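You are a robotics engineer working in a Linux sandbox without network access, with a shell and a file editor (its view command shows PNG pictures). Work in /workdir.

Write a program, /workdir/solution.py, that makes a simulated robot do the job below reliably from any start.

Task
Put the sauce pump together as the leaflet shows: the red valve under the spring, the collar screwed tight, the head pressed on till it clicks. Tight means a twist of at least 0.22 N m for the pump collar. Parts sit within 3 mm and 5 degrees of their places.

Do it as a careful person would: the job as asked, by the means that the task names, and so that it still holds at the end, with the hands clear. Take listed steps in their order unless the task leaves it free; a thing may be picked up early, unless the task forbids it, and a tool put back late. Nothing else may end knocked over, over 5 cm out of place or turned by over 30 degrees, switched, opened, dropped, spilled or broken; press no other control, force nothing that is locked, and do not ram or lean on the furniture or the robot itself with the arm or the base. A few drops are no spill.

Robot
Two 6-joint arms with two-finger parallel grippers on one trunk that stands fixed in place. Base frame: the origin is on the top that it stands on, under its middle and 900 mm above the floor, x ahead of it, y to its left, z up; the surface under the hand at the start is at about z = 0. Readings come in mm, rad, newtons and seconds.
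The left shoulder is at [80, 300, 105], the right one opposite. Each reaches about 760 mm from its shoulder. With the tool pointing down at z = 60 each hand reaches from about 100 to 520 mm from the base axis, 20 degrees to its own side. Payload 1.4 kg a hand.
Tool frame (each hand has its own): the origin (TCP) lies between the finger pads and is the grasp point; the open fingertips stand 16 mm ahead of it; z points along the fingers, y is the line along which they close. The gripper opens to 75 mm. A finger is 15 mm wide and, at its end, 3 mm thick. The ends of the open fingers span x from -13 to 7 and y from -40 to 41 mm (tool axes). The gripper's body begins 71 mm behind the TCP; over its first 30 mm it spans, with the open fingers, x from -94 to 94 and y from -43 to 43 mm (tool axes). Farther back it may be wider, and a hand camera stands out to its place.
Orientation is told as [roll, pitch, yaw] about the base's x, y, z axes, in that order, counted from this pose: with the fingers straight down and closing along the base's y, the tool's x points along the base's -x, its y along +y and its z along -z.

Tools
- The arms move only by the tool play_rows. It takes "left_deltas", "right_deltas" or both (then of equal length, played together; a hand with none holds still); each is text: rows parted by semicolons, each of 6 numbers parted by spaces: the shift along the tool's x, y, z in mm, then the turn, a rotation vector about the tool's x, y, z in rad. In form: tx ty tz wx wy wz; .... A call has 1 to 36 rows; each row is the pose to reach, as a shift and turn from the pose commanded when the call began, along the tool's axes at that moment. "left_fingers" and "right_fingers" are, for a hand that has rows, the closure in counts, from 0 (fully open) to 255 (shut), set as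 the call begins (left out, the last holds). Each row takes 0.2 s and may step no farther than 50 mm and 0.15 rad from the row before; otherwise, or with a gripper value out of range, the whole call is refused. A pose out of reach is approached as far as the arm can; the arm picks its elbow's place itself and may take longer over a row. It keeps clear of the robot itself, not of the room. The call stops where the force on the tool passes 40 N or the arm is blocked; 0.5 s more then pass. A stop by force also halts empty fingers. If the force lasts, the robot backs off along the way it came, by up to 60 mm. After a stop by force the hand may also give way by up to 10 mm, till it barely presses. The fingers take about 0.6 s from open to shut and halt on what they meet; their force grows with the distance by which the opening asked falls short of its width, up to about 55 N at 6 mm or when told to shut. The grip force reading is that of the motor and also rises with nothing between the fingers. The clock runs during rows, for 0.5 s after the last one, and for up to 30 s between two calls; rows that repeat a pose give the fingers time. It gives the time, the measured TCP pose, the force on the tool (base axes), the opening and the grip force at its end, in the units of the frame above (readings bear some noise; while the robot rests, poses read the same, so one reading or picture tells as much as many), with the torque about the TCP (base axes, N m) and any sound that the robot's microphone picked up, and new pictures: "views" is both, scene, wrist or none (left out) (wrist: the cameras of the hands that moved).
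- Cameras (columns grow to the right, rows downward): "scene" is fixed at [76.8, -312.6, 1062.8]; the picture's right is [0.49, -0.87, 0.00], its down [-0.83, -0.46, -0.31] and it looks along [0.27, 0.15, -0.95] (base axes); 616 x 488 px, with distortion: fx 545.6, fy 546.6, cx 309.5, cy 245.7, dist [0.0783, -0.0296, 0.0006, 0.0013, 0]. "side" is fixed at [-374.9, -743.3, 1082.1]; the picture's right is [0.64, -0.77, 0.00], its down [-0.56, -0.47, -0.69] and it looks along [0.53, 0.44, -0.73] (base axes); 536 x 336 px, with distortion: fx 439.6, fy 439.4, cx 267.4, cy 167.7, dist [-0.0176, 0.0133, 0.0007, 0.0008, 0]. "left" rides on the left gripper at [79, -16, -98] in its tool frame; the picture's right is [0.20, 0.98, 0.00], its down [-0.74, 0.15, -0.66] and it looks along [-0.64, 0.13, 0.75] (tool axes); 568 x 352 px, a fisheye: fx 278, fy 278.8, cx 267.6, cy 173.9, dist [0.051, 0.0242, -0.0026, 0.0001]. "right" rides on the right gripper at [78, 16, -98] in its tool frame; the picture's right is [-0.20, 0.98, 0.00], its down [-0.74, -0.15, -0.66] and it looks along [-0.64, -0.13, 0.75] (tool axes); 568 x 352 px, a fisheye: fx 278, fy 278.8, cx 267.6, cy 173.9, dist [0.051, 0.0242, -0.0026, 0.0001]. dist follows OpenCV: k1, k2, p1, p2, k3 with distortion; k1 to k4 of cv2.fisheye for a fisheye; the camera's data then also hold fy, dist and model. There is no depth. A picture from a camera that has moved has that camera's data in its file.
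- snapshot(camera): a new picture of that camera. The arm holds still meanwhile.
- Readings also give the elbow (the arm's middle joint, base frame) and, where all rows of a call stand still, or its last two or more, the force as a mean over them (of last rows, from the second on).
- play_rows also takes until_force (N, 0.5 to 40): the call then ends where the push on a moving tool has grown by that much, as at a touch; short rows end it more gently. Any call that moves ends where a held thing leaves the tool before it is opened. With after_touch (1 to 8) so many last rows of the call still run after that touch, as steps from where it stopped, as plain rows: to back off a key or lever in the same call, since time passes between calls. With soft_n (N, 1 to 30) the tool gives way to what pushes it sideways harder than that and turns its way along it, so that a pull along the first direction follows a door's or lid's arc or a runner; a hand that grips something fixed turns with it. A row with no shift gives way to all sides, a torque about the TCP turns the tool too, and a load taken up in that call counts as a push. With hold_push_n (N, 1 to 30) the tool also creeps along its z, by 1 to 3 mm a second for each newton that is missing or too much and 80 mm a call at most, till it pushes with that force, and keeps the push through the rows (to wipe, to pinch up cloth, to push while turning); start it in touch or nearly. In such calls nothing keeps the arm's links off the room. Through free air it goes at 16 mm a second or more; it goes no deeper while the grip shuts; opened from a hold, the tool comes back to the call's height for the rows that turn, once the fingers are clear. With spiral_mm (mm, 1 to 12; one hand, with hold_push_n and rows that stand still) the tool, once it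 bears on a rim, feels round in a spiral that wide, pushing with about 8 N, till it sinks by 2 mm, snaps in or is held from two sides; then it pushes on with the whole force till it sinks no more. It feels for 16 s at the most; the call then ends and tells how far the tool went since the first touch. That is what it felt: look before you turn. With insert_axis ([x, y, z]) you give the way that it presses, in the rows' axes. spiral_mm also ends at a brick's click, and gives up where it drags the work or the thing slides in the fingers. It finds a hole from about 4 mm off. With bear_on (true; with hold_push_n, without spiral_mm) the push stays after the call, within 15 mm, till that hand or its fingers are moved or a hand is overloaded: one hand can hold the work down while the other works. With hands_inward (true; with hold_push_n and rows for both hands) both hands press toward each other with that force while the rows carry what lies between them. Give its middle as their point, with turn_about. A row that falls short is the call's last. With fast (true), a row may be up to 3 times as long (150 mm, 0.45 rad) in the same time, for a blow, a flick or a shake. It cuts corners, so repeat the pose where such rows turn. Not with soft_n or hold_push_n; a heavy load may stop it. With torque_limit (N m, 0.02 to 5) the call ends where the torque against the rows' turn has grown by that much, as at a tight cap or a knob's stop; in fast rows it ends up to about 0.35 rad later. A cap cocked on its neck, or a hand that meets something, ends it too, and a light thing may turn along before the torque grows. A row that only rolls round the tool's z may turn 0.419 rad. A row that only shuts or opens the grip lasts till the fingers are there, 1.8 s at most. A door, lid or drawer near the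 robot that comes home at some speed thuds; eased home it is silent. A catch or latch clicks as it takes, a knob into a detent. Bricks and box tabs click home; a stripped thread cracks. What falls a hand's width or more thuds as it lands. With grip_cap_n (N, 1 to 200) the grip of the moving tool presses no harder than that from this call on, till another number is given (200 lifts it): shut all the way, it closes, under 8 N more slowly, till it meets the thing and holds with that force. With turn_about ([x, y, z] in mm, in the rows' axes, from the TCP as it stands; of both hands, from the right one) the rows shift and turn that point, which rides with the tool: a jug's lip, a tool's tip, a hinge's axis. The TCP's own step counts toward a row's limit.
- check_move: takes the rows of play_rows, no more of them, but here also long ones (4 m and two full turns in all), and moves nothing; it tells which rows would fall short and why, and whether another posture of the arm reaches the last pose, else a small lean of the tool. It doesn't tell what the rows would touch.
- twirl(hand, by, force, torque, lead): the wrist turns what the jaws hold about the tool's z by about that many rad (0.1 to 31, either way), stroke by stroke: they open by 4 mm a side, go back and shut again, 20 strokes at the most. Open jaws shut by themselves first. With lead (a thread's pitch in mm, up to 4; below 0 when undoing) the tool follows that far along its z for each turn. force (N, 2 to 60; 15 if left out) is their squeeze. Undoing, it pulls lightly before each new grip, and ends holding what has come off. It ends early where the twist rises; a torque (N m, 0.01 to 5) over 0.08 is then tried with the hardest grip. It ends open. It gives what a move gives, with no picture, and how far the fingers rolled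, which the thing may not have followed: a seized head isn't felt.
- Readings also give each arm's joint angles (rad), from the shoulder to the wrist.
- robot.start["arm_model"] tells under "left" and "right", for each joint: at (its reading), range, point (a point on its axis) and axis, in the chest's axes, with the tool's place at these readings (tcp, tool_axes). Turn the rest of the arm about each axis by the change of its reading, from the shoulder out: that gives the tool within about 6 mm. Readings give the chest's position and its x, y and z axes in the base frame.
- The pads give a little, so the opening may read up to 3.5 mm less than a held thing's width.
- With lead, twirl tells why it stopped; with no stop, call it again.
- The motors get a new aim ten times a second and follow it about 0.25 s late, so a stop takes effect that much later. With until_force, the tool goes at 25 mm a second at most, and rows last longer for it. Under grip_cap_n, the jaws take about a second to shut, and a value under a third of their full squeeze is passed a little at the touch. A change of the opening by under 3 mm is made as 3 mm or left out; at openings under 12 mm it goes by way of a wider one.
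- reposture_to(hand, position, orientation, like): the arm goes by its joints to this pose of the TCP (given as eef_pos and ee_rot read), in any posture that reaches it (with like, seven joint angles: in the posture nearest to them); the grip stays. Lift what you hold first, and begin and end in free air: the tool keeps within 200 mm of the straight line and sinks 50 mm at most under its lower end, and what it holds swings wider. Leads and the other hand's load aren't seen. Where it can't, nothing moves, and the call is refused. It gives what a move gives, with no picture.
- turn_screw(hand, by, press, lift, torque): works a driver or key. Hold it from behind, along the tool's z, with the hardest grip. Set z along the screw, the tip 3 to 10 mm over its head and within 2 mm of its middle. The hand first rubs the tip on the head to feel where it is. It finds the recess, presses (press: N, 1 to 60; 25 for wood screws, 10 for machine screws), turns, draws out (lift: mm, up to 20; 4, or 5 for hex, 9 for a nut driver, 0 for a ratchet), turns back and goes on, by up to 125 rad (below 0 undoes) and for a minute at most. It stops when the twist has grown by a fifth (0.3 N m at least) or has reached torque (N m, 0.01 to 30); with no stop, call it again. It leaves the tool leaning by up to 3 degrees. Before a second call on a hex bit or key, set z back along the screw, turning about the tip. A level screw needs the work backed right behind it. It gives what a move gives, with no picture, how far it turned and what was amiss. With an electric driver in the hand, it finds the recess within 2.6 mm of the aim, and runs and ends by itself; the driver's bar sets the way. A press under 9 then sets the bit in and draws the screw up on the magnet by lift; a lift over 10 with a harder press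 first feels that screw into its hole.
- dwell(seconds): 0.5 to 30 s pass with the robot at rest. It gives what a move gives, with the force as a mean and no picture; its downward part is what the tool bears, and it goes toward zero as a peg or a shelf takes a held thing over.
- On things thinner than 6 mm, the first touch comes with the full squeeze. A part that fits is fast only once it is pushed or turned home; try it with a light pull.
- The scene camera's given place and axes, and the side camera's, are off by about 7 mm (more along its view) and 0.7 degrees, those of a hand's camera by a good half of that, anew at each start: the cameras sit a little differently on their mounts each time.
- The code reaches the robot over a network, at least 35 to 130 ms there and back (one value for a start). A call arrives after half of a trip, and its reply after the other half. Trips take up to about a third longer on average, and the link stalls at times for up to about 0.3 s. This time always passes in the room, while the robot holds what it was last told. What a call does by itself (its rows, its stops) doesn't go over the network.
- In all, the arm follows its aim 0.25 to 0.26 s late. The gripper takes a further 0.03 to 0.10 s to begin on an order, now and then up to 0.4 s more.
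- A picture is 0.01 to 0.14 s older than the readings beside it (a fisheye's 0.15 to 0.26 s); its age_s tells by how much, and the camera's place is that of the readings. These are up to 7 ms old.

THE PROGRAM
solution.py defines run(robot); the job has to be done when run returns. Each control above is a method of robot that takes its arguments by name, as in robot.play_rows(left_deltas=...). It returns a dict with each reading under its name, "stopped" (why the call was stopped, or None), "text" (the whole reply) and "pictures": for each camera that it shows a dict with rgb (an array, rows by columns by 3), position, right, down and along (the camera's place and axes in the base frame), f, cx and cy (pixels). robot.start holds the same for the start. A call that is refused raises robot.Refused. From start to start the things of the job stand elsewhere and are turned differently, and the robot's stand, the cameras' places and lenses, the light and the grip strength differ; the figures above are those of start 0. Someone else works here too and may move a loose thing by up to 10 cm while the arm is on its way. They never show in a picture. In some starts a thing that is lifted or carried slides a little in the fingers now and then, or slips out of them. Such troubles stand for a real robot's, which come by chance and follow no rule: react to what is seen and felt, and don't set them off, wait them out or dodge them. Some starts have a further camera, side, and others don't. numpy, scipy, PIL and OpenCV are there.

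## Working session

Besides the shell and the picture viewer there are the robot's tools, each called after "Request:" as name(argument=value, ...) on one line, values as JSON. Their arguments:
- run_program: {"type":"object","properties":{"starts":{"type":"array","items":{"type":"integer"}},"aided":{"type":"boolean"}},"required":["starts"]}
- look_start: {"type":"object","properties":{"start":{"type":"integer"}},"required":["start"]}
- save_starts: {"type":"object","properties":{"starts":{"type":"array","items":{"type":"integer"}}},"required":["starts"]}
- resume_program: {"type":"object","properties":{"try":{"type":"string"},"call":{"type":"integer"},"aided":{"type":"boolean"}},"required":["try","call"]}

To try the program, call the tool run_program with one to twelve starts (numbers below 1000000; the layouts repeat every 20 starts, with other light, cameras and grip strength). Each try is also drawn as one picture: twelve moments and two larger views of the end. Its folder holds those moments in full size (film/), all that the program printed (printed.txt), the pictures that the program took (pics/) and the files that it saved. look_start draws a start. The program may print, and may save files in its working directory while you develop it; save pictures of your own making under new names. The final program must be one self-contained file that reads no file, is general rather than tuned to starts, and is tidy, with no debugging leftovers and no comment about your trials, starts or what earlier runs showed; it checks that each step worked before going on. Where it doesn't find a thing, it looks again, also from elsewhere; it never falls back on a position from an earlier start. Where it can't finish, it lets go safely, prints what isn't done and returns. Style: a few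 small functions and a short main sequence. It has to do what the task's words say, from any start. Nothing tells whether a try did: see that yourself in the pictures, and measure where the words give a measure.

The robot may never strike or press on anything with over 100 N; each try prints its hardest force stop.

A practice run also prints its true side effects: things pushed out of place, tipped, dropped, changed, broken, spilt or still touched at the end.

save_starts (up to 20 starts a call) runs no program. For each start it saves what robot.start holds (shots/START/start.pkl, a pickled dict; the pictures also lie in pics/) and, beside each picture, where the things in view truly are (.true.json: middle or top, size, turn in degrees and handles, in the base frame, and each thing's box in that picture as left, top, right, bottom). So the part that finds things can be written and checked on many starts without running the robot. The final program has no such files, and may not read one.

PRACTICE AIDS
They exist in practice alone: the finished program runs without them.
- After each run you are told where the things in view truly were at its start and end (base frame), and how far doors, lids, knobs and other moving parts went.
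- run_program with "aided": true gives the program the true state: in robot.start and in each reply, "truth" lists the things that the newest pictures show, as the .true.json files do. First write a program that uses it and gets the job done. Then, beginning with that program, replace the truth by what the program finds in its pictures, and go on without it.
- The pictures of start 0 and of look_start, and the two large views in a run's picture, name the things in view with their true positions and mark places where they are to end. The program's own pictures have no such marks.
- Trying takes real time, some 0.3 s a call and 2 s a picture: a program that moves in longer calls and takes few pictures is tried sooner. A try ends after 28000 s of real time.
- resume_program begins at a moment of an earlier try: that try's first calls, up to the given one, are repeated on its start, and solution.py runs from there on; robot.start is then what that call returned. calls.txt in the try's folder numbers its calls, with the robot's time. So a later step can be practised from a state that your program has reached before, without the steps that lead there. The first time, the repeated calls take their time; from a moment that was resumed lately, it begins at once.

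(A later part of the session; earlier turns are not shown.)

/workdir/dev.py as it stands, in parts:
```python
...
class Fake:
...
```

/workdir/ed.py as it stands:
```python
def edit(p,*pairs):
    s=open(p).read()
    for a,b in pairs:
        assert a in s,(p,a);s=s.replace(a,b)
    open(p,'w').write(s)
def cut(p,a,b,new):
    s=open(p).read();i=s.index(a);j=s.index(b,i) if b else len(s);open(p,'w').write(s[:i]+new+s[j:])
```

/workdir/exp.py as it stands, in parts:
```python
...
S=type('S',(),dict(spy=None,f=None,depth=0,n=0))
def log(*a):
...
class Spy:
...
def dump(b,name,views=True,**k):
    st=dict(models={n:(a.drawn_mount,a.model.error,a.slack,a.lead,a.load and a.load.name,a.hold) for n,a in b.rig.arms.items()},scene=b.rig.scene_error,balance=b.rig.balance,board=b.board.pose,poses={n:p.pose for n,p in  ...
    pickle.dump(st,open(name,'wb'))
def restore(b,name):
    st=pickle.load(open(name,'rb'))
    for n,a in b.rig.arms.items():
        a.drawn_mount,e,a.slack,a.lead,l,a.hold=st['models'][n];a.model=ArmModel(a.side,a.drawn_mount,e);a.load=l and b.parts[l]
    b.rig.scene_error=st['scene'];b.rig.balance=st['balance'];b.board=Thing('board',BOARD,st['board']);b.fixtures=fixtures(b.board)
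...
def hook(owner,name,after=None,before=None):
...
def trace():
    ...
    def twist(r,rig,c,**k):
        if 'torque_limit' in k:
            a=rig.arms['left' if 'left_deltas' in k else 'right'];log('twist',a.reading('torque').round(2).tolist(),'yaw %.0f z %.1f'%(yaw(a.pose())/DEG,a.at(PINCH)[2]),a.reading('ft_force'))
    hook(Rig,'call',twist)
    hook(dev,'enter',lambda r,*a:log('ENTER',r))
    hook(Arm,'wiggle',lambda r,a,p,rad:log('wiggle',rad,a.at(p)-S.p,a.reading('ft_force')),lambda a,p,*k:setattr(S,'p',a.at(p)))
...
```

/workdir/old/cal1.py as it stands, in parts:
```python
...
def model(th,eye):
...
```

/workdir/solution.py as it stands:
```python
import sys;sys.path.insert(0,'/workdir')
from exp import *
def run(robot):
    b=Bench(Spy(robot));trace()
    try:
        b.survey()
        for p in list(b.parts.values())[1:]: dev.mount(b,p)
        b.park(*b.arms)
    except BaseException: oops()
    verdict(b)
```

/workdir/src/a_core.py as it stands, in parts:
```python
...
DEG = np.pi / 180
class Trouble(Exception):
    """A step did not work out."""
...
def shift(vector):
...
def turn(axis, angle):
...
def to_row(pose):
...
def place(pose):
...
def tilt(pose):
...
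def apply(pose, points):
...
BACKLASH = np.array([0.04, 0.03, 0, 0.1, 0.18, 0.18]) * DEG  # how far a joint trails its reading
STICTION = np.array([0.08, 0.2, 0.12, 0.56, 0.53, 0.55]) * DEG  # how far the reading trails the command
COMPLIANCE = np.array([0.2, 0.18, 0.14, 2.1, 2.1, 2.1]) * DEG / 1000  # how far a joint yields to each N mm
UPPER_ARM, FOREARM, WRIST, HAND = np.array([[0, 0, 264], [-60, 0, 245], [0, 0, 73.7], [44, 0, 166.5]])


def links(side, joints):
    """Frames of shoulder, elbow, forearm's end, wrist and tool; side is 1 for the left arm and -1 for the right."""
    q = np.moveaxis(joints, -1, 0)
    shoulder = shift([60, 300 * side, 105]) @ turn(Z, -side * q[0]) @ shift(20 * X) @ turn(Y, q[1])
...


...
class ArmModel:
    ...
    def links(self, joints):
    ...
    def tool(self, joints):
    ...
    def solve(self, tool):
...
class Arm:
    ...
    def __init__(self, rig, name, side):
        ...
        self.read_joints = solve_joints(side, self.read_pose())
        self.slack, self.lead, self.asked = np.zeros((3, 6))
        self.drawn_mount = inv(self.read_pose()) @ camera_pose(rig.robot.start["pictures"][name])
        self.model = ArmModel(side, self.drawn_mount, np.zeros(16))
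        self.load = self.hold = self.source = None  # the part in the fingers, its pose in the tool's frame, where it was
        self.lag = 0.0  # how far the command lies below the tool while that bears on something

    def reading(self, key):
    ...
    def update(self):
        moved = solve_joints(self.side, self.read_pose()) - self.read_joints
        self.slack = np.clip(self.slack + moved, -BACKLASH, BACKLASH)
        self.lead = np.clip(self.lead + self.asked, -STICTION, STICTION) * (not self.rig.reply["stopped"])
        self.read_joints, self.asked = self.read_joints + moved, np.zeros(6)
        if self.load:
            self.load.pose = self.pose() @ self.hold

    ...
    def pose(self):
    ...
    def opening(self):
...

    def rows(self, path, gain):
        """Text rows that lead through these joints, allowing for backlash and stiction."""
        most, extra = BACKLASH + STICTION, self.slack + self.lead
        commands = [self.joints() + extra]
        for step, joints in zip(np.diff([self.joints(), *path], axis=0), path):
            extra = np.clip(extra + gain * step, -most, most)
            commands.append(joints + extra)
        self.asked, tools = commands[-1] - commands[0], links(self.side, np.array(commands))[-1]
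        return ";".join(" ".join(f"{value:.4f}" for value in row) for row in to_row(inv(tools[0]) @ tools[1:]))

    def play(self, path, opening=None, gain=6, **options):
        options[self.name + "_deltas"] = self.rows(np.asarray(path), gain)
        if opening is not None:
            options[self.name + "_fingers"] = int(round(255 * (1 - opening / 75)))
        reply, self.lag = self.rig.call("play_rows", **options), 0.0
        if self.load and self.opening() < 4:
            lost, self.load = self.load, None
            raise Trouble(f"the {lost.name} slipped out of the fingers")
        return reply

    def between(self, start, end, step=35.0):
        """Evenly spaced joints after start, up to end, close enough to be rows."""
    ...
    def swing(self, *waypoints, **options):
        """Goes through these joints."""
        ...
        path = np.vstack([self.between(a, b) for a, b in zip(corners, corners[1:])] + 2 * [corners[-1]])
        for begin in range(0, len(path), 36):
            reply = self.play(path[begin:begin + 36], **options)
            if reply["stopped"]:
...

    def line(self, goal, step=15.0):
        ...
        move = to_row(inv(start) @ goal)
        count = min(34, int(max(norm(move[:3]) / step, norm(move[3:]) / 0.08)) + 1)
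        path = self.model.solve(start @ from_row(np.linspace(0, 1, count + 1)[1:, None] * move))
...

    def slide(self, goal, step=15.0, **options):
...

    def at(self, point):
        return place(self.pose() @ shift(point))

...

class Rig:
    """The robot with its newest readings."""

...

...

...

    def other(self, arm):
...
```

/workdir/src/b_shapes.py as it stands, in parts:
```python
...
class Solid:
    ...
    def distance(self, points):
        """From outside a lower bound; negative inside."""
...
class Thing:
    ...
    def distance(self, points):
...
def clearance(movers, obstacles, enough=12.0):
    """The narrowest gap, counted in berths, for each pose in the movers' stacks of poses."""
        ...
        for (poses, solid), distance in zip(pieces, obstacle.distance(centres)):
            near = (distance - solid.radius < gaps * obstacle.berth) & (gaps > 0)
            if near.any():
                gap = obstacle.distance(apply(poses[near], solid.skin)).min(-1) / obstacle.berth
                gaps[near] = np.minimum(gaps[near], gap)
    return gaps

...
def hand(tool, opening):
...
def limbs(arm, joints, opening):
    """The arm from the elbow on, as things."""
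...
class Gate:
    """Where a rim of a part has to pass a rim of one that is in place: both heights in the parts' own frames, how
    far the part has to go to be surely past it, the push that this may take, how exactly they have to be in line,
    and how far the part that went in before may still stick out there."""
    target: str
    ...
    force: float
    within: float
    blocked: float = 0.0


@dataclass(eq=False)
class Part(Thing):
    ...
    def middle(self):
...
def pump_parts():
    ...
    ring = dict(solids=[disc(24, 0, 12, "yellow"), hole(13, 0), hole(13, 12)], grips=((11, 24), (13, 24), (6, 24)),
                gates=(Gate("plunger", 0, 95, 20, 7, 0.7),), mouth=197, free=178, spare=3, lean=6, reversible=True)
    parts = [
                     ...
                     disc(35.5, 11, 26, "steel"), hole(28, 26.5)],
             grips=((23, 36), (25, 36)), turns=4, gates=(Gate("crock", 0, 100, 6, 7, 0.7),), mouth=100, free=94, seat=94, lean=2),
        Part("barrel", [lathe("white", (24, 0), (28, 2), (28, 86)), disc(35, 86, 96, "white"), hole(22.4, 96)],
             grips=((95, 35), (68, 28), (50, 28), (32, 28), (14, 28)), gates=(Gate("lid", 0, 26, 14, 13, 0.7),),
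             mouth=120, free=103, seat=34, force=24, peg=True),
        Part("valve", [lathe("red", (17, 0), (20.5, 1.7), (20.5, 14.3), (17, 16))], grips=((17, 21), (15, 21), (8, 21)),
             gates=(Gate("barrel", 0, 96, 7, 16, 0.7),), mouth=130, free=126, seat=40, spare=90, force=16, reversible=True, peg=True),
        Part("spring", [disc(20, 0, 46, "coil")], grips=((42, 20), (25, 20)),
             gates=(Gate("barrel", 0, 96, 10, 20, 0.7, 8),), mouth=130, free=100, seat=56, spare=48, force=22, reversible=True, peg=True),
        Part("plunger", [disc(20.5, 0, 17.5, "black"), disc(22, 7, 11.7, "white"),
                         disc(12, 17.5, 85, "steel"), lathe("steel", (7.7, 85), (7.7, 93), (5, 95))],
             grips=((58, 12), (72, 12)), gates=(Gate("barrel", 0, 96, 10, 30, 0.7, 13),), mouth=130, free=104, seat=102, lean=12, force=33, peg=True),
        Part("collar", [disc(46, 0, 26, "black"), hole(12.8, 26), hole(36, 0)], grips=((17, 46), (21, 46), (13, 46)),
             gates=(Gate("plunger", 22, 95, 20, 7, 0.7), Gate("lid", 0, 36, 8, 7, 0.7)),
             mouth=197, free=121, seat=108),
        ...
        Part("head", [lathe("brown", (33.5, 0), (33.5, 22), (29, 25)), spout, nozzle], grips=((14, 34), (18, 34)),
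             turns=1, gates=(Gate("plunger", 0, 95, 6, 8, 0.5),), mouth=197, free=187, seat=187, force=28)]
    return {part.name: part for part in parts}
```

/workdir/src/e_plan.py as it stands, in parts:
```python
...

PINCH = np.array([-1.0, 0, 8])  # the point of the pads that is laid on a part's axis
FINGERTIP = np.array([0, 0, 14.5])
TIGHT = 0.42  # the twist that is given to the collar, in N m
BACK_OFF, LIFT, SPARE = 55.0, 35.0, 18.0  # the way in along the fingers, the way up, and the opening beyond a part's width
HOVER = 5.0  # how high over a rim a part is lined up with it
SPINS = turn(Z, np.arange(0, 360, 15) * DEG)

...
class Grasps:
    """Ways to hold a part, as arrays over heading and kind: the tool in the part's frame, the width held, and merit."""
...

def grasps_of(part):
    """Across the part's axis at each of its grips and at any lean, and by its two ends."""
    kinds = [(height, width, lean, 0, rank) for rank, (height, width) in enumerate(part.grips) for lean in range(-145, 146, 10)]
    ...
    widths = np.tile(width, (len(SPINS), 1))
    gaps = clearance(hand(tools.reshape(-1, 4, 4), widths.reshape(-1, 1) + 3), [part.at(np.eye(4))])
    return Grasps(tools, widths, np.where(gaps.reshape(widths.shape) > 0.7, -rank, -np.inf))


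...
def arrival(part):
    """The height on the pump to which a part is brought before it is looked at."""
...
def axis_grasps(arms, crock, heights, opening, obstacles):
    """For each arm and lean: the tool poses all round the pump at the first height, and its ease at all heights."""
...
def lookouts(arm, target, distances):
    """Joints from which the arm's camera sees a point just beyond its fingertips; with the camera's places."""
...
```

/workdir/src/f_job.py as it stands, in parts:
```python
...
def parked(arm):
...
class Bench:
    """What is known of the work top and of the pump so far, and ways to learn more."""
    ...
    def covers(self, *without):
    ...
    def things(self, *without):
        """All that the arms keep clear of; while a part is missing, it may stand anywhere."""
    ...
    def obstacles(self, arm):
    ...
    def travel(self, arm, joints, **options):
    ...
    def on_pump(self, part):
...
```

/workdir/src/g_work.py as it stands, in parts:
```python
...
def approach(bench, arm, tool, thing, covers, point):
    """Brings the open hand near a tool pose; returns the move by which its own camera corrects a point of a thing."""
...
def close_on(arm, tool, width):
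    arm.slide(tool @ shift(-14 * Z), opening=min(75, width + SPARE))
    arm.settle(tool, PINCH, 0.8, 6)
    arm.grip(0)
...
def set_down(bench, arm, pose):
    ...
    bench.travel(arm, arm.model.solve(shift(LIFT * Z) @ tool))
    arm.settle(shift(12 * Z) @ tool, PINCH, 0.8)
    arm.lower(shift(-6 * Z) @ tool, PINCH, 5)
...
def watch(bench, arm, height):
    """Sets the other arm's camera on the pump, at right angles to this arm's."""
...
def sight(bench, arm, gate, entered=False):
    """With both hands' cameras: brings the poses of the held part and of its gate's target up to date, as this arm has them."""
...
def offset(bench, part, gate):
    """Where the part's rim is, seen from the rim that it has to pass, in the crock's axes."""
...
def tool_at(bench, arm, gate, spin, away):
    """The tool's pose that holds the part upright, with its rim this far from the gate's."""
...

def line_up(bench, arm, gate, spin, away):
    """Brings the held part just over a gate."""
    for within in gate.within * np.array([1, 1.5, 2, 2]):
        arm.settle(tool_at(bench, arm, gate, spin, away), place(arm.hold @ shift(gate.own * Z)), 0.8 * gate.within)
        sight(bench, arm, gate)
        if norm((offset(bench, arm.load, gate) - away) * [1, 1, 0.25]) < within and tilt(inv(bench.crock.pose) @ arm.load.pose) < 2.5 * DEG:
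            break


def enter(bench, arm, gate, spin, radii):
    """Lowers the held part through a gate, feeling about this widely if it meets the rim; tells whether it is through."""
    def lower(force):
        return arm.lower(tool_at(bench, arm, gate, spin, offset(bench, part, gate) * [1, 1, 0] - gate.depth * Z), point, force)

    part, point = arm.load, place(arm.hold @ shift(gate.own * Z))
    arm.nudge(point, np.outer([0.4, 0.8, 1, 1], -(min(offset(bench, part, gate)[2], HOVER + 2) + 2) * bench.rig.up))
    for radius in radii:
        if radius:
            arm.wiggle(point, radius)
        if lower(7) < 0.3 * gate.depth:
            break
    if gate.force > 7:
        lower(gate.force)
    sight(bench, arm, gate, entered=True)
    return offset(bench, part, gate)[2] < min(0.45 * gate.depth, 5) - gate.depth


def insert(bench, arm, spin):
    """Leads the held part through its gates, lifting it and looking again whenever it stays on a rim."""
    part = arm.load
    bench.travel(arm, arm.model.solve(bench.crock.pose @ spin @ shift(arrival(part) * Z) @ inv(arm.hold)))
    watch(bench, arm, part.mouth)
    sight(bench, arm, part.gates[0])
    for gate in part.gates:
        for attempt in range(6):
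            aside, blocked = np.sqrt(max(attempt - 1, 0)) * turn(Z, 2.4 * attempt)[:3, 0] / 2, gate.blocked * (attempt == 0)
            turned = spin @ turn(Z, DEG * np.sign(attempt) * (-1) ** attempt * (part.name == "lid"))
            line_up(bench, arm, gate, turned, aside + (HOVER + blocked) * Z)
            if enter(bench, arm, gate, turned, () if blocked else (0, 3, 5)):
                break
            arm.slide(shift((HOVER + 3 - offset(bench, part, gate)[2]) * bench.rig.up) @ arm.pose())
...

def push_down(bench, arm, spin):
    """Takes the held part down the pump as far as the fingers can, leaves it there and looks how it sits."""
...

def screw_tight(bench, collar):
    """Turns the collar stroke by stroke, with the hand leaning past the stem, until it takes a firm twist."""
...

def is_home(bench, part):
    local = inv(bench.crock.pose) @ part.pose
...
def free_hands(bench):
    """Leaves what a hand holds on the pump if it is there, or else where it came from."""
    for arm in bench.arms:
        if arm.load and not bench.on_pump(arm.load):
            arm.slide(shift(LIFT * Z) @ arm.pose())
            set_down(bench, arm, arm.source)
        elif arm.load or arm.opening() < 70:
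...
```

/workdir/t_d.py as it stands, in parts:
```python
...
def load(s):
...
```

```bash
cd /workdir; cat > t_cmd2.py <<'E'
from exp import *
for run in('034','033','032'):
    L=pickle.load(open('runs/%s_start59/L.pkl'%run,'rb'))
    tags=[];[tags.append(r[0]) for r in L if r[0] not in tags]
    for t in tags:
        R=[r for r in L if r[0]==t]
        if run=='032': print(t,len(R));continue
        P=np.array([place(r[2]) for r in R]);Q=np.array([r[3] for r in R])/DEG
        if 'ramp' in t: continue
        d=P[4:]-P[2:-2];dq=Q[4:]-Q[2:-2]
        print(run,t,len(R),'2-call diff rms',np.sqrt((d**2).mean(0)),'joints',np.sqrt((dq**2).mean(0)),'4-call',np.sqrt(((P[6:]-P[2:-4])**2).mean(0)),'dt %.2f real %.2f'%(np.diff([r[6] for r in R]).mean(),np.diff([r[7] for r in R]).mean()))
E
python t_cmd2.py; cat runs/032_start59/solution.py | tail -22
```

```text
034 stepslowplain 16 2-call diff rms [0.89 0.99 0.79] joints [0.1  0.17 0.3  0.07 0.03 0.07] 4-call [1.07 0.63 0.53] dt 1.84 real 1.65
034 stepzplain 16 2-call diff rms [0.49 0.46 0.96] joints [0.08 0.07 0.24 0.18 0.03 0.05] 4-call [0.57 0.46 0.96] dt 1.83 real 1.65
034 stepslowsoft 16 2-call diff rms [0.4  0.49 0.66] joints [0.05 0.07 0.18 0.07 0.05 0.07] 4-call [0.44 0.41 0.51] dt 1.83 real 1.78
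034 stepzsoft 16 2-call diff rms [0.32 0.21 0.46] joints [0.06 0.06 0.14 0.08 0.05 0.07] 4-call [0.25 0.18 0.57] dt 1.84 real 1.85
033 zero1 15 2-call diff rms [0.1  0.14 0.1 ] joints [0.03 0.02 0.04 0.02 0.01 0.03] 4-call [0.13 0.19 0.16] dt 0.84 real 0.87
033 tiny1 20 2-call diff rms [0.   0.04 0.04] joints [0.   0.01 0.02 0.01 0.   0.  ] 4-call [0.   0.05 0.06] dt 0.84 real 0.76
033 tiny3 20 2-call diff rms [0.04 0.04 0.  ] joints [0.01 0.01 0.01 0.   0.01 0.02] 4-call [0.06 0.04 0.  ] dt 1.24 real 1.07
033 tiny10 15 2-call diff rms [0.06 0.03 0.04] joints [0.01 0.01 0.02 0.01 0.03 0.01] 4-call [0.08 0.03 0.07] dt 2.65 real 2.32
033 dwell 10 2-call diff rms [0.04 0.   0.  ] joints [0.01 0.01 0.01 0.   0.   0.  ] 4-call [0.05 0.   0.  ] dt 1.12 real 0.96
033 step1 20 2-call diff rms [1.07 1.02 1.06] joints [0.17 0.13 0.32 0.08 0.03 0.06] 4-call [0.99 0.91 0.92] dt 1.97 real 1.79
033 step1d 20 2-call diff rms [0.81 1.04 0.99] joints [0.16 0.14 0.31 0.07 0.02 0.05] 4-call [0.86 0.91 0.82] dt 1.97 real 1.79
033 step3 20 2-call diff rms [0.59 0.77 0.67] joints [0.11 0.13 0.2  0.09 0.03 0.04] 4-call [0.79 0.67 0.83] dt 1.23 real 1.11
033 step3uf 20 2-call diff rms [0.91 0.65 1.03] joints [0.11 0.1  0.26 0.1  0.03 0.06] 4-call [0.75 0.81 1.08] dt 1.27 real 1.16
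033 step3soft 20 2-call diff rms [0.53 0.26 0.42] joints [0.06 0.1  0.18 0.09 0.03 0.04] 4-call [0.56 0.3  0.45] dt 1.23 real 1.27
still 10
still12 4
ramp0 18
ramp1 18
ramp2 18
ramp3 18
ramp4 18
ramp5 18
big 40
dither 30
import sys;sys.path.insert(0,'/workdir')
from exp import *
def run(robot):
    rig=Rig(Spy(robot));a=rig.arms['left'];R=np.random.default_rng(1);L=[]
    def go(tag,path,**k):
        q0=a.joints();a.play(q0+np.array(path),gain=0,**k);L.append((tag,np.array(path)[-1],a.read_joints.copy(),a.reading('joint angles'),a.reading('ft_force'),a.reading('torque')))
    a.swing(solve_joints(1,tool_pose([330,200,230],-30*DEG,25*DEG)))
    for pose in ([300,60,215],-45*DEG,25*DEG),:
        a.swing(solve_joints(1,tool_pose(*pose)))
        for i in range(10): go('still',np.zeros((3,6)))
        for i in range(4): go('still12',np.zeros((12,6)))
        for j in range(6):
            st=(.06,.08,.08,.25,.25,.25)[j]*DEG*np.eye(6)[j]
            for s in [1]*8+[-1]*10: go('ramp%d'%j,[s*st]*3)
        for i in range(40): go('big',[np.r_[R.normal(size=3)*.25*DEG,0,0,0]]*4)
        for i in range(30):
            d=R.normal(size=6)*np.array([.2,.2,.2,.3,.3,.3])*DEG
            go('dither',[d+(-1)**k*STICTION*2.2*(1-k/12) for k in range(12)]+[d]*3)
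    pickle.dump(L,open('L.pkl','wb'))
```

```bash
cd /workdir/runs; cut -c1-200 039_start102/log.txt | head -36; echo; cut -c1-200 039_start112/log.txt | tail -22; cat 039_start100/printed.txt | tail -5; grep -v "find \|refit\|shares\|located" 039_start107/log.txt | cut -c1-170 | tail -42
```

```text
  52   find crock [([238.0, 4.0], 0.28), ([526.0, 420.0], 0.15), ([478.0, 178.0], 0.12)]
  57   find crock [([238.0, 5.0], 0.28), ([526.0, 420.0], 0.15), ([540.0, 225.0], 0.13)]
  68   find crock [([238.0, 4.0], 0.3), ([479.0, 206.0], 0.13), ([551.0, 392.0], 0.1)]
  94   find crock [([238.0, 4.0], 0.33), ([555.0, 287.0], 0.11), ([551.0, 373.0], 0.1)]
  94 located crock [238.   4.  65.] t0 y73 err [1.9 0.4 3.4] T t0 y-17
  94   find lid [([216.0, 286.0], 0.34), ([569.0, -59.0], 0.18), ([568.0, 206.0], 0.14)]
  94   find lid [([216.0, 286.0], 0.34), ([569.0, -59.0], 0.18), ([568.0, 206.0], 0.14)]
  94 located lid [216. 286.  28.] t0 y151 err [-1.2  1.1  3. ] T t0 y-119
  94   find barrel [([341.0, 290.0], 0.27), ([523.0, 184.0], 0.21), ([522.0, -114.0], 0.21)]
  98   find barrel [([341.0, 290.0], 0.25), ([520.0, 251.0], 0.2), ([530.0, 68.0], 0.2)]
 106   find barrel [([345.0, 288.0], 0.28), ([512.0, 330.0], 0.2), ([512.0, 330.0], 0.19)]
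 131   find barrel [([342.0, 291.0], 0.33), ([512.0, 330.0], 0.18), ([514.0, 275.0], 0.16)]
 131 located barrel [342. 291.  59.] t0 y90 err [-1.4  1.  -0.5] T t0 y28
 131   find collar [([222.0, -131.0], 0.3), ([513.0, -96.0], 0.18), ([92.0, 282.0], 0.18)]
 137   find collar [([223.0, -131.0], 0.28), ([509.0, -90.0], 0.17), ([100.0, 245.0], 0.15)]
 154   find collar [([223.0, -131.0], 0.3), ([103.0, -257.0], 0.18), ([518.0, -96.0], 0.17)]
 180   find collar [([224.0, -130.0], 0.34), ([103.0, -255.0], 0.18), ([518.0, -96.0], 0.17)]
 180 located collar [ 224. -130.   24.] t0 y90 err [ 0.5  0.6 -0.6] T t0 y99
 180   find head [([429.0, -26.0], 0.27)]
 186   find head [([431.0, -23.0], 0.3)]
 193   find head [([430.0, -26.0], 0.3)]
 193 located head [415.  -7.  27.] t0 y-142 err [-0.1 -2.6  3.3] T t0 y-142
 193   find first ring [([345.0, -65.0], 0.33), ([451.0, 118.0], 0.31)]
 199   find first ring [([345.0, -65.0], 0.35), ([451.0, 118.0], 0.26)]
 199 located first ring [345. -65.  19.] t0 y90 err [0.8 1.3 0.8] T t0 y148
 199   find second ring [([451.0, 118.0], 0.26)]
 205   find second ring [([451.0, 117.0], 0.23)]
 212   find second ring [([451.0, 119.0], 0.25)]
 237   find second ring [([451.0, 119.0], 0.29)]
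 237 located second ring [457. 119.  13.] t90 y179 err [1.3 1.9 1.5] T t90 y-89
 237   find valve [([408.0, 247.0], 0.44)]
 237 located valve [408. 247.  23.] t0 y90 err [-4.6 -1.8  2.8] T t0 y77
 237   find spring [([432.0, -102.0], 0.36), ([523.0, 129.0], 0.19), ([439.0, 384.0], 0.17)]
 246   find spring [([433.0, -102.0], 0.34), ([523.0, 129.0], 0.19), ([439.0, 384.0], 0.17)]
 246 located spring [ 433. -102.   35.] t0 y90 err [-0.4  0.2  0.4] T t0 y-26
 246  shares [0. 0. 0. 8.]

  56   find spring [([476.0, -29.0], 0.59)]
  56 located spring [499. -31.   9.] t90 y-6 err [-1.  -0.1  0.3] T t90 y-96
  56  shares [nan  0. nan nan]
  59  shares [ 6.  0. nan  0.]
  59 label [ 193. -206.   64.] t12 y85 err [ 1.5 -0.8  4.5] T t11 y85
  59 MOUNT lid cpu 135
  59  BRING
  59   plan lid True left score 13.61 lean 25 h 23 end t12 [275. 108.  27.] t0 y158 err [-0.4  0.4  2.3] T t0 y-22
  63   approach left lid 0.57 [ 2.2  0.5 -0.7]
  70   closed 34.80 36.00
  72    TROUBLE the other hand cannot watch the pump
  72  FREE_HANDS
  72   TROUBLE a place is out of the left arm's reach
  72  FREE_HANDS
  72   TROUBLE a place is out of the left arm's reach
  72  FREE_HANDS
  72   TROUBLE a place is out of the left arm's reach
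  72  FREE_HANDS
  72   TROUBLE a place is out of the left arm's reach
  72  FREE_HANDS
  72 OOPS ['File "solution 7 run', 'g_work 313 mount'] KeyboardInterrupt: too many troubles
  75 END lid [-13.   7. 117.] t12 dy2; barrel [130. 172.   2.] t0 dy-4; valve [305. 339. -10.] t180 dy-141; spring [309. 174. -24.] t90 dy179; plunger [219.  10.   2.] t0 dy-175; collar [162. 109.   2
 394   plan spring True left score 10.97 lean 25 h 42 end t0 [325.  17. 164.] t0 y-90 err [-0.6 -1.3 -0.9] T t5 y-158
 396   approach left spring 0.48 [2.9 1.7 2.1]
 404   closed 17.60 20.00
 409    sight barrel 0.42 0.32/0.37 at [-0.5  2.7 22.2] t4.5  dp [ 1.2 -2.4  0.9] dt [ 0.1 -0.5 -0.7] TRUE [ -1.  -2. 151.] t5 dy-68 
 413    sight barrel 0.40 0.43/0.33 at [-0.7 -0.8 14.9] t0.8  dp [ 1.4 -0.6  2.8] dt [ 0.6 -1.3  1.3] TRUE [ -1.   0. 143.] t3 dy-70 
 417    sight barrel 0.43 0.39/0.28 at [ 0.6  0.1 12.9] t1.4  dp [-0.7  0.4  1.6] dt [-0.4  0.2  1.2] TRUE [ -1.  -1. 140.] t2 dy-70 
 426     lower f20 left 12.2 maxF 23 [-2.   2.9  0.5] off [ 1.4 -1.4]
 428     sight barrel 0.39 0.37/0.31 at [ 1.6 -0.8  1.5] t0.3  dp [-1.2  0.7 -0.6] dt [0. 0. 0.] TRUE [ -2.  -2. 130.] t2 dy-68 
 428    ENTER False
 436    sight barrel 0.41 0.35/0.27 at [-0.   2.3  5.2] t1.0  dp [ 0.9 -0.2  0.7] dt [1.  2.2 0.1] TRUE [ -1.  -3. 132.] t2 dy-68 
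 440    sight barrel 0.42 0.42/0.29 at [0.2 0.3 4. ] t1.9  dp [-0.9  0.3 -0.5] dt [-0.4  0.6  0.7] TRUE [  0.  -1. 132.] t2 dy-68 
 443     lower f7 left 10.9 maxF 8 [ 0.6 -1.1  5.1] off [-0.8 -1.4]
 444     wiggle 3 [ 2.4 -0.9 -1.3] [ 0.3 -0.1  2.7]
 449     lower f7 left 6.9 maxF 9 [-1.4  0.4  0.6] off [0.  0.3]
 450     wiggle 5 [ 0.8  0.5 -0.8] [ 0.3 -2.   7.3]
 450     lower f7 left 6.1 maxF 7 [ 0.3 -2.   7.3] off [0. 0.]
 456     lower f20 left -3.6 maxF 9 [-0.2 -0.5  2.2] off [-0.4 -0.2]
 458     sight barrel 0.37 0.34/0.24 at [  1.6  -0.7 -16.2] t1.3  dp [-1.8  1.1 -2.7] dt [0. 0. 0.] TRUE [  0.  -1. 116.] t2 dy-69 
 458    ENTER True
 474   lower f22 left 3.6 maxF 23 [-1.5  1.4 -1.2] off [-0.2 -0.7]
 476 MOUNT plunger cpu 211
 476  BRING
 476   plan plunger True left score 13.75 lean 35 h 58 end t0 [ 423. -106.   59.] t0 y90 err [ 0.  -1.2 -0.5] T t0 y-90
 479   approach left plunger 0.25 [ 0.9 -0.2  1.5]
 482   closed 11.10 12.00
 487    sight barrel 0.36 0.30/0.28 at [-0.1  3.4 25.3] t0.4  dp [ 0.6 -2.3  2.4] dt [ 0.2 -2.6 -2.3] TRUE [  0.  -4. 154.] t1 dy-75 
 493    sight barrel 0.36 0.32/0.28 at [-1.7 -0.5 17.8] t1.1  dp [-0.3 -0.1  0.1] dt [-1.8 -0.8  0.8] TRUE [  1.  -1. 146.] t1 dy-75 
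 496    sight barrel 0.35 0.30/0.24 at [ 0.5 -0.5 17.8] t0.5  dp [ 0.4 -0.7 -0.3] dt [ 1.  -0.9 -0.1] TRUE [ -1.  -1. 146.] t1 dy-76 
 511     lower f30 left -0.5 maxF 15 [-0.5  0.8 -2.6] off [-0.1  2.3]
 513     sight barrel 0.25 0.27/0.18 at [ -0.9  -2.2 -10.8] t2.4  dp [ 0.2  1.6 -0.3] dt [0. 0. 0.] TRUE [  0.  -1. 118.] t2 dy-75 
 513    ENTER True
 531     TROUBLE play_rows was refused: row 1 steps farther than a row can; nothing moved
 531  FREE_HANDS
 532    STOP stopped in row 1 (left hand): the force on the tool passed its limit at 46 N (the readings are from after the stop); the commanded pose is now the mea
 533  SURVEY
 632     TROUBLE the plunger is nowhere to be seen
 632  FREE_HANDS
 632  SURVEY
 738     TROUBLE the plunger is nowhere to be seen
 738  FREE_HANDS
 738 OOPS ['File "solution 7 run', 'g_work 313 mount'] KeyboardInterrupt: too many troubles
 741 END lid [ 36. -37. 100.] t0 dy-16; barrel [ 36. -36.  41.] t2 dy102; valve [ 34. -36.  47.] t2 dy52; spring [ 36. -37.  63.] t2 dy0; collar [-117. -109.   -3.] t26 d
```

```bash
cd /workdir; cp -r src old/src039; cat > p1.py <<'E'
from ed import *
A='src/a_core.py'
edit(A,("UPPER_ARM, FOREARM, WRIST","RUN_UP = np.array([0.35, 0.5, 0.7, 0, 0, 0]) * DEG  # a swing that gets the big joints sliding\nUPPER_ARM, FOREARM, WRIST"),
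("""        self.slack, self.lead, self.asked = np.zeros((3, 6))
""","""        self.slack, self.extra = np.zeros((2, 6))  # the backlash taken up, and what commands have on top to beat friction
        self.aim = self.joints()  # where the present command takes the joints if nothing is in the way
"""),
("""        self.lag = 0.0  # how far the command lies below the tool while that bears on something
""",""),
("""        self.slack = np.clip(self.slack + moved, -BACKLASH, BACKLASH)
        self.lead = np.clip(self.lead + self.asked, -STICTION, STICTION) * (not self.rig.reply["stopped"])
        self.read_joints, self.asked = self.read_joints + moved, np.zeros(6)
""","""        self.slack, self.read_joints = np.clip(self.slack + moved, -BACKLASH, BACKLASH), self.read_joints + moved
"""),
("range(0, len(path), 36)","range(0, len(path), 32)"),("path[begin:begin + 36]","path[begin:begin + 32]"),("min(34, int","min(30, int"))
cut(A,"    def rows(self","        if self.load and self.opening() < 4",'''    def rows(self, path, gain):
        """Text rows that lead through these joints, allowing for backlash and stiction."""
        most, commands = BACKLASH + STICTION, [self.aim + self.extra]
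        for step, joints in zip(np.diff([self.aim, *path], axis=0), path):
            self.extra = np.clip(self.extra + gain * step, -most, most)
            commands.append(joints + self.extra)
        tools = links(self.side, np.array(commands))[-1]
        return ";".join(" ".join(f"{value:.4f}" for value in row) for row in to_row(inv(tools[0]) @ tools[1:]))

    def play(self, path, opening=None, gain=6, trust=1.0, **options):
        """One call. Trust is how far the readings after it tell where the command lies; in touch they do not."""
        options[self.name + "_deltas"] = self.rows([*self.between(self.aim, path[0], 42), *path[1:]], gain)
        if opening is not None:
            options[self.name + "_fingers"] = int(round(255 * (1 - opening / 75)))
        reply = self.rig.call("play_rows", **options)
        if reply["stopped"]:
            self.extra, trust = self.slack, 1.0
        self.aim = path[-1] + trust * (self.joints() - path[-1])
''')
cut(A,"    def at(self, point)","class Rig",'''    def at(self, point, joints=None):
        """Where a point of the tool's frame is, or would be at these joints."""
        return place(self.model.tool(self.joints() if joints is None else joints) @ shift(point))

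    def slopes(self, point):
        """How it moves with each joint."""
        return (self.at(point, self.joints() + 1e-4 * np.eye(6)) - self.at(point)) / 1e-4

    def reach(self, point, targets):
        """Joints that take it to these near places by shoulder and elbow alone; the wrist would stick."""
        joints, steps = np.tile(self.aim, (len(targets), 1)), inv(self.slopes(point)[:3])
        for _ in range(3):
            joints[:, :3] += (targets - self.at(point, joints)) @ steps
        return joints

    def settle(self, goal, point, step=15.0):
        """Goes straight to a tool pose, and corrects until this point of the tool's frame is in its place."""
        target = place(goal @ shift(point))
        self.slide(goal, step)
        for within in (1.0, 1.2, 1.5):
            if norm((target - self.at(point)) * [1, 1, 0.6]) > within:
                self.play(self.reach(point, [target] * 2), gain=2, soft_n=30)

    def arrive(self, point, target, onward=0.0):
        """Brings the point down to a place, and that much onward. The joints always come from the same side, so that
        their friction always leaves them equally far behind."""
        above, *path = self.reach(point, target - np.outer([-6, *np.arange(0, onward, 2), onward], self.rig.up))
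        run_up = np.copysign(np.maximum(abs(path[0] - above), RUN_UP), path[0] - above + 1e-4)
        self.play([*(path[0] - np.outer([1, 0.65, 0.35, 0.12], run_up)), *path, path[-1]], trust=0.7 * (not onward), soft_n=30)
        self.slack[:3] = np.copysign(BACKLASH, run_up)[:3]

    def wiggle(self, point, radius):
        """Feels about for an opening in a widening spiral, bearing down a little more as it goes, and comes back to its middle."""
        share = np.linspace(0, 1, 35)[1:]
        radii, angles = radius * np.minimum(0.3 + 0.9 * share, 5 - 5 * share), 11 * np.pi * share
        across = np.cross(self.rig.up, np.c_[radii * np.cos(angles), radii * np.sin(angles), 0 * share])
        self.play(self.reach(point, self.at(point) + across - np.outer(2.5 * share - 1, self.rig.up)), trust=0, soft_n=30)

    def push(self):
        return self.reading("ft_force") @ self.rig.up

    def lower(self, goal, point, force):
        """Goes straight down to a tool pose, pushing with about that force at the most, and then eases off.

        The soft joints are wound up just as an upright force bends them. Returns how far the point stays above its goal."""
        def height(joints=None):
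            return (self.at(point, joints) - place(goal @ shift(point))) @ up

        def line(level):
            return self.model.solve(shift(level * up) @ goal)

        up, options = self.rig.up, {"soft_n": 30} if force <= 15 else {}
        top, now = height(self.aim), height()
        astray, lag, sliding = self.aim - line(top), now - top, False
        for call in range(60):
            rises = self.slopes(point) @ up
            bend, give, spare = -COMPLIANCE * rises, COMPLIANCE @ rises ** 2, force - self.push()
            load = min(max(self.push() - 3, 0), max(lag - 1.5, 0) / give * 2)
            if now + 0.3 * load < 0.5 or lag > 2.5 and (spare < 0 or lag > 3 + 1.3 * force * give):
                break
            if sliding or lag < 2.5:
                stride, wind = np.clip(min(now / 2 - 4, spare / 2.5 + 3), 2, 6), 0
            else:
                stride, wind = 0, np.clip(0.6 * give * (spare + 2), 1.5, 6)
            level, wound = now - np.clip(lag, 0, 2) - stride, max(lag - 2, 0) + wind
            aim = line(level) + astray * np.clip(1 - (top - level) / 15, 0, 1) + wound * bend / give
            self.play([aim] * 2, gain=0 if call else 6, trust=0, **options)
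            sliding, now = now - height() > 0.65 * (stride + wind), height()
            lag = now - level + wound
        if lag > 2.5:
            self.ease_off()
        return height()

    def ease_off(self):
        """Takes the push off what the tool bears on; the readings rise as the arm's links straighten."""
        for _ in range(4):
            before = self.at(PINCH)
            self.play([self.joints()] * 2, gain=0, trust=0)
            if (self.at(PINCH) - before) @ self.rig.up < 1.5 and self.push() < 10:
                break

    def grip(self, opening, **options):
        return self.play([self.aim] * 4, opening, **options)


''')
edit(A,("\n\ndef links(side","\nPINCH = np.array([-1.0, 0, 8])  # the point of the pads that is laid on a part's axis\nFINGERTIP = np.array([0, 0, 14.5])\n\n\ndef links(side"),("[44, 0, 166.5]])\n\nPINCH","[44, 0, 166.5]])\nPINCH"))
edit('src/e_plan.py',("PINCH = np.array([-1.0, 0, 8])  # the point of the pads that is laid on a part's axis\nFINGERTIP = np.array([0, 0, 14.5])\n",""),
("def grasps_of(part):","@cache\ndef grasps_of(part):"),
("""    gaps = clearance(hand(tools.reshape(-1, 4, 4), widths.reshape(-1, 1) + 3), [part.at(np.eye(4))])
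    return Grasps(tools, widths, np.where(gaps.reshape(widths.shape) > 0.7, -rank, -np.inf))
""","""    unlike = len(SPINS) // part.turns
    gaps = clearance(hand(tools[:unlike].reshape(-1, 4, 4), widths[:unlike].reshape(-1, 1) + 3), [part.at(np.eye(4))], 1.0)
    return Grasps(tools, widths, np.where(np.resize(gaps, widths.shape) > 0.7, -rank, -np.inf))
"""))
B='src/b_shapes.py'
edit(B,("""            near = (distance - solid.radius < gaps * obstacle.berth) & (gaps > 0)
            if near.any():
                gap = obstacle.distance(apply(poses[near], solid.skin)).min(-1) / obstacle.berth
                gaps[near] = np.minimum(gaps[near], gap)
""","""            near = np.flatnonzero((distance - solid.radius < gaps * obstacle.berth) & (gaps > 0))
            for some in (near[begin:begin + 30] for begin in range(0, len(near), 30)):
                gap = obstacle.distance(apply(poses[some], solid.skin)).min(-1) / obstacle.berth
                gaps[some] = np.minimum(gaps[some], gap)
"""),
("""    far the part has to go to be surely past it, the push that this may take, how exactly they have to be in line,
    and how far the part that went in before may still stick out there.\"\"\"""","""    far the part has to go to be surely past it, the push that this may take, how far the part that went in before
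    may still stick out there, and how much lower the way is narrowest.\"\"\""""),
("    within: float\n    blocked: float = 0.0\n","    blocked: float = 0.0\n    narrows: float = 0.0\n"),
('Gate("plunger", 0, 95, 20, 7, 0.7)','Gate("plunger", 0, 95, 20, 7, narrows=10)'),('Gate("crock", 0, 100, 6, 7, 0.7)','Gate("crock", 0, 100, 6, 7)'),
('14, 13, 0.7)','14, 16)'),('7, 16, 0.7)','7, 16)'),('10, 20, 0.7, 8)','10, 20, 8)'),('10, 30, 0.7, 13)','10, 30, 13)'),
('Gate("plunger", 22, 95, 20, 7, 0.7), Gate("lid", 0, 36, 8, 7, 0.7)','Gate("plunger", 22, 95, 20, 7, narrows=10), Gate("lid", 0, 36, 8, 7)'),('6, 8, 0.5)','6, 7)'))
G='src/g_work.py'
edit(G,("arm.settle(tool, PINCH, 0.8, 6)","arm.settle(tool, PINCH, 6)"),("arm.settle(shift(12 * Z) @ tool, PINCH, 0.8)","arm.settle(shift(12 * Z) @ tool, PINCH)"))
cut(G,"def line_up(","def push_down(",'''def line_up(bench, arm, gate, spin, away):
    """Brings the held part just over a gate."""
    for within in (0.9, 1.2, 1.5, 1.5):
        goal, point = tool_at(bench, arm, gate, spin, away), place(arm.hold @ shift(gate.own * Z))
        if norm(to_row(inv(arm.pose()) @ goal) / [8, 8, 8, 0.025, 0.025, 0.025]) > 1:
            arm.slide(goal)
        arm.arrive(point, place(goal @ shift(point)))
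        sight(bench, arm, gate)
        if norm((offset(bench, arm.load, gate) - away) * [1, 1, 0.25]) < within and tilt(inv(bench.crock.pose) @ arm.load.pose) < 2.5 * DEG:
            break


def enter(bench, arm, gate, spin, away):
    """Lowers the held part through a gate, feeling about if it meets the rim of a loose fit; tells whether it is through."""
    def lower():
        return arm.lower(tool_at(bench, arm, gate, spin, offset(bench, part, gate) * [1, 1, 0] - gate.depth * Z), point, gate.force)

    part, point = arm.load, place(arm.hold @ shift(gate.own * Z))
    arm.arrive(point, place(tool_at(bench, arm, gate, spin, away) @ shift(point)), HOVER + gate.narrows + 2)
    left, enough = lower(), min(0.45 * gate.depth, 5)
    for radius in (3.5, 5):
        if left > 0.6 * enough and gate.force < 10:
            arm.wiggle(point, radius)
            left = lower()
    sight(bench, arm, gate, entered=True)
    return max(left, offset(bench, part, gate)[2] + gate.depth) < enough


def insert(bench, arm, spin):
    """Leads the held part through its gates, lifting it and looking again whenever it stays on a rim."""
    part = arm.load
    bench.travel(arm, arm.model.solve(bench.crock.pose @ spin @ shift(arrival(part) * Z) @ inv(arm.hold)))
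    watch(bench, arm, part.mouth)
    sight(bench, arm, part.gates[0])
    for gate in part.gates:
        for attempt in range(8):
            away = np.sqrt(max(attempt - 1, 0)) * turn(Z, 2.4 * attempt)[:3, 0] / 2 + (HOVER + gate.blocked * (attempt == 0)) * Z
            turned = spin @ turn(Z, DEG * np.sign(attempt) * (-1) ** attempt * (part.name == "lid"))
            line_up(bench, arm, gate, turned, away)
            if enter(bench, arm, gate, turned, away):
                break
            arm.slide(shift((HOVER + 6 - offset(bench, part, gate)[2]) * bench.rig.up) @ arm.pose())
        else:
            raise Trouble(f"the {part.name} does not go in")


''')
cut(G,"def screw_tight(","def is_home(",'''def turn_stroke(arm, path):
    """Turns what the fingers hold along these joints, at last in small steps; tells whether it took a firm twist."""
    path = path + arm.aim - path[0]
    stopped = arm.play([*path[1:], path[-1]], torque_limit=0.3)["stopped"]
    for _ in range(10 if stopped else 0):
        at = norm(path - arm.aim, axis=1).argmin()
        if arm.reading("torque") @ arm.rig.up > TIGHT or at == len(path) - 1:
            break
        arm.play([arm.aim + (path[at + 1] - path[at]) / 2] * 2, trust=0)
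    tight = arm.reading("torque") @ arm.rig.up > TIGHT
    arm.play([arm.joints()] * 2)
    return tight


def screw_tight(bench, collar):
    """Turns the collar stroke by stroke, with the hand leaning past the stem, until it takes a firm twist."""
    def sweep(option):
        runs = np.isfinite(np.tile(option[2], 2))
        lengths = [np.argmin(np.append(runs[start:start + 25], False)) for start in range(72)]
        start = max(range(72), key=lambda start: (lengths[start], np.tile(option[2], 2)[start:start + lengths[start]].sum()))
        return option[0], option[1][np.arange(start, start + lengths[start])[::-1] % 72]

    options = axis_grasps(bench.arms, bench.crock.pose, [127], 58, bench.things(collar))
    arm, tools = max(map(sweep, options), key=lambda option: len(option[1]))
    if len(tools) < 6:
        raise Trouble("no hand has room to turn the collar")
    tools = approach(bench, arm, tools[len(tools) // 2], collar, bench.covers(collar), collar.middle) @ tools
    path = arm.model.solve(tools)
    arm.slide(tools[len(tools) // 2], opening=58)
    for _ in range(int(1700 / (5 * len(tools) - 5))):
        arm.play(path[norm(path - arm.joints(), axis=1).argmin()::-1])
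        arm.settle(tools[0], PINCH)
        arm.grip(0)
        arm.slide(shift(-1.5 * bench.rig.up) @ arm.pose(), trust=0)
        tight = turn_stroke(arm, path)
        arm.grip(58)
        if tight:
            arm.slide(arm.pose() @ shift(-BACK_OFF * Z), opening=75)
            collar.pose = bench.crock.pose @ shift((collar.seat + 1) * Z)
            return arm
    raise Trouble("the collar does not come tight")


''')
edit(G,("""    for arm in bench.arms:
        if arm.load and not bench.on_pump(arm.load):
            arm.slide(shift(LIFT * Z) @ arm.pose())
""","""    for arm in bench.arms:
        arm.ease_off()
        if arm.load and not bench.on_pump(arm.load):
"""))
edit('exp.py',("a.slack,a.lead,a.load","a.slack,a.extra,a.load"),("a.slack,a.lead,l,a.hold=st['models'][n];","a.slack,a.extra,l,a.hold=st['models'][n];a.aim=a.joints();"),
("""        if 'torque_limit' in k:
            a=rig.arms['left' if 'left_deltas' in k else 'right'];log""","""        if getattr(S,'tw',0):
            a=rig.arms['left' if 'left_deltas' in k else 'right'];log"""),
("    hook(Rig,'call',twist)\n","    hook(Rig,'call',twist);hook(dev,'turn_stroke',lambda *a:setattr(S,'tw',0),lambda *a:setattr(S,'tw',1))\n    hook(Arm,'arrive',lambda r,a,p,t,o=0:log('arrive %.0f'%o,a.at(p)-t+o*a.rig.up,'F %.0f'%a.push()))\n"))
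E
PYTHONPATH=. python p1.py; cat t_p.py; cat t_s.py
```

```text
# offline: find all parts in stored views of 20..39 (cached), then plan all carries
from t_col import *
from t_f import pick,err
from multiprocessing import Pool
ORDER=['crock','lid','barrel','collar','head','first ring','second ring','valve','spring']
def bench_of(s):
    V,st=load(s);b=Bench(Fake(pickle.load(open('shots/%d/start.pkl'%(s%20),'rb'))));b.board=Thing('board',BOARD,st['board']);b.fixtures=fixtures(b.board)
    for n,a in b.rig.arms.items():
        m=st['models'][n];a.drawn_mount=m[0];a.model=ArmModel(a.side,m[0],m[1]);a.read_joints=parked(a)
    f='v/poses%d.pkl'%s
    if not os.path.exists(f):
        V=pick(V,s);b.parts['plunger'].pose=b.board.pose@shift(PLUNGER_SOCKET);sc={}
        for n in ORDER:
            r=find(V,b.parts[n],b.board,b.covers());b.parts[n].pose,sc[n]=r[0]
        pickle.dump(({n:p.pose for n,p in b.parts.items()},sc),open(f,'wb'))
    P,sc=pickle.load(open(f,'rb'))
    for n,p in P.items(): b.parts[n].pose=p
    g=gauge(st);bad=[]
    for n in ORDER:
        p=b.parts[n];e=min((err(p,p.pose,t,g) for t in(st['truth']['rings'] if 'ring' in n.split() else [tru(st,n)])),key=lambda e:norm(e[0]))
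        if norm(e[0])>6 or abs(e[1])>8: bad.append('%s(%.2f) %.0fmm %.0fdeg'%(n,sc[n],norm(e[0]),e[1]))
    return b,bad
def one(s):
    b,bad=bench_of(s);out=[]
    for p in list(b.parts.values())[1:]:
        t0=time.process_time();txt=''
        try:
            for k in range(3):
                c,ok=plan_carry(b,p);txt+='%s%.0f/%.0f%s'%(c.arm.name[0],c.score,np.arccos(-c.tool[2,2])/DEG,'' if ok else '>%.0f>'%(tilt(c.end)/DEG))
                if ok: break
                p.pose=c.end if tilt(c.end)>1 else resting(p,shift(place(c.end))@turn(Z,yaw(c.end)),b.board)
        except Trouble as e: txt+='FAIL t%.0f'%(tilt(p.pose)/DEG)
        out.append('%s %s%s'%(p.name[:3],txt,' (%.0fs)'%(time.process_time()-t0) if time.process_time()-t0>6 else ''));p.pose=b.crock.pose@shift(p.seat*Z);b.fitted.append(p)
    print(s,'; '.join(out),bad or '',flush=True)
if __name__=='__main__': Pool(2).map(one,eval(sys.argv[1]),1)
# replay saved sights: python t_s.py run n n ...
from exp import *
def load(f):
    d=pickle.load(open('runs/%s.pkl'%f,'rb'));V=[mkview(v) for v in d['views']]
    b=Bench.__new__(Bench);b.parts=pump_parts();b.crock=b.parts['crock'];b.views=V
    for n,p in d['poses'].items(): b.parts[n].pose=p
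    b.fitted=[b.parts[n] for n in d['fitted']];return b,V,d
def redo(f):
    b,V,d=load(f);part=b.parts[d['part']];tool=V[0].hands[V[0].camera][0];held=d['gate'] is not None
    arm=type('A',(),dict(name=0,hold=d['hold'],load=part if held else None,pose=lambda s:tool))()
    dev.both_views=lambda *a:list(V);dev.watch=lambda *a:0;S.spy.n=int(f[-4:]);os.chdir('v')
    try: dev.sight(b,arm,part.gates[d['gate']],**d['k']) if held else dev.inspect(b,arm,part);im=cv2.imread(glob.glob('s%04d_%s.jpg'%(S.spy.n,part.name.replace(' ','')))[0])
    except Trouble as e: im=mont([overlay(v,[part],place(part.pose),75,300) for v in V],2)
    os.chdir('..');return im
if __name__=='__main__':
    S.spy=type('',(),dict(n=0,truth={},last={}))();S.f=sys.stdout;trace()
    I=[redo(sys.argv[1]+'/s%04d'%int(n)) for n in sys.argv[2:]];cv2.imwrite('v/a.jpg',mont(I,2));os.system('rm -f v/s0*')
```

```bash
cd /workdir; cat > p1.py <<'E'
from ed import *
G='src/g_work.py'
edit(G,("""        if arm.load and not bench.on_pump(arm.load):
""","""        if arm.load and not bench.on_pump(arm.load):
            arm.slide(shift(np.clip(arrival(arm.load) - bench.height(arm.load), 0, LIFT) * Z) @ arm.pose())
"""))
E
PYTHONPATH=. python p1.py; ls runs/039_start112/*.pkl; cat > t_w.py <<'E'
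from exp import *
S.spy=type('',(),dict(n=0,truth={},last={}))();S.f=sys.stdout
def offline(path):
    b=Bench(Fake(pickle.load(open('shots/0/start.pkl','rb'))));st=restore(b,'runs/'+path)
    for a in b.arms: a.read_joints=parked(a);a.aim=a.joints()
    b.travel=lambda arm,q,**k:(setattr(arm,'read_joints',q),arm.load and setattr(arm.load,'pose',arm.pose()@arm.hold))
    return b,st
if __name__=='__main__':
    b,st=offline(sys.argv[1]);arm=[a for a in b.arms if a.load][0];part=arm.load
    b.travel(arm,arm.model.solve(b.crock.pose@st['spin']@shift(arrival(part)*Z)@inv(arm.hold)))
    print(arm.name,place(arm.pose()),arm.pose()[:3,2],place(arm.pose()@arm.model.mount))
    o=b.rig.other(arm);t=place(b.crock.pose@shift(100*Z));q,eyes=lookouts(o,t,170+np.array([0,35,80,140,220]));print(len(q))
    g=clearance(limbs(o,q,75),b.obstacles(o),26.);print(np.sort(g)[::-1][:20])
    for k in np.argsort(-g)[:8]: print(g[k],eyes[k]-t,q[k])
E
python t_w.py 039_start112/b0071_insert.pkl; time python t_p.py "[21,32]"
```

```text
runs/039_start112/b0059_lid.pkl
runs/039_start112/b0071_insert.pkl
left [ 172.42 -200.76  157.97] [ 0.26 -0.43 -0.86] [123.95 -90.93 204.04]
135
[-0.   -0.03 -0.07 -0.12 -0.15 -0.16 -0.18 -0.27 -0.3  -0.36 -0.39 -0.39 -0.41 -0.43 -0.48 -0.51 -0.57 -0.57 -0.7  -0.71]
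-0.002933238073751454 [-68.05 -91.07 126.39] [ 0.6  -0.55  2.07  1.38  1.44 -0.41]
-0.02629425496591864 [-129.19  -43.22  101.69] [-0.07 -0.87  2.29  1.31  1.08  0.08]
-0.06829176035482476 [-117.38  -69.14  101.69] [-0.12 -0.74  2.25  1.36  1.   -0.19]
-0.11898686868055108 [ -25.13 -110.87  126.39] [ 0.58 -0.52  2.05  1.43  1.35 -0.85]
-0.15086446692276922 [ -78.17 -108.59  104.87] [ 0.46 -0.72  2.17  1.32  1.32 -0.52]
-0.1589241900296514 [-63.89 -77.5  137.15] [ 1.39 -0.54  2.18  1.42  1.98 -0.36]
-0.1776803373787459 [-66.14  50.29 148.31] [ 0.2  -1.    2.31  1.4   1.46  1.57]
-0.2688765197894867 [ -86.26 -122.61   80.16] [ 0.21 -0.87  2.26  1.31  1.11 -0.72]
21 lid r14/25; bar l11/45; val r11/35; spr l9/45; plu r14/25; col r14/35; fir r12/25; sec r11/55; hea r14/35 
32 lid l13/35; bar l11/55; val l11/35; spr l27/65>0>l11/55; plu r12/25; col l13/45; fir l10/45; sec l13/45; hea r35/25>0>l13/45 (13s) 
real	0m23.353s
user	0m30.767s
sys	0m0.325s
```

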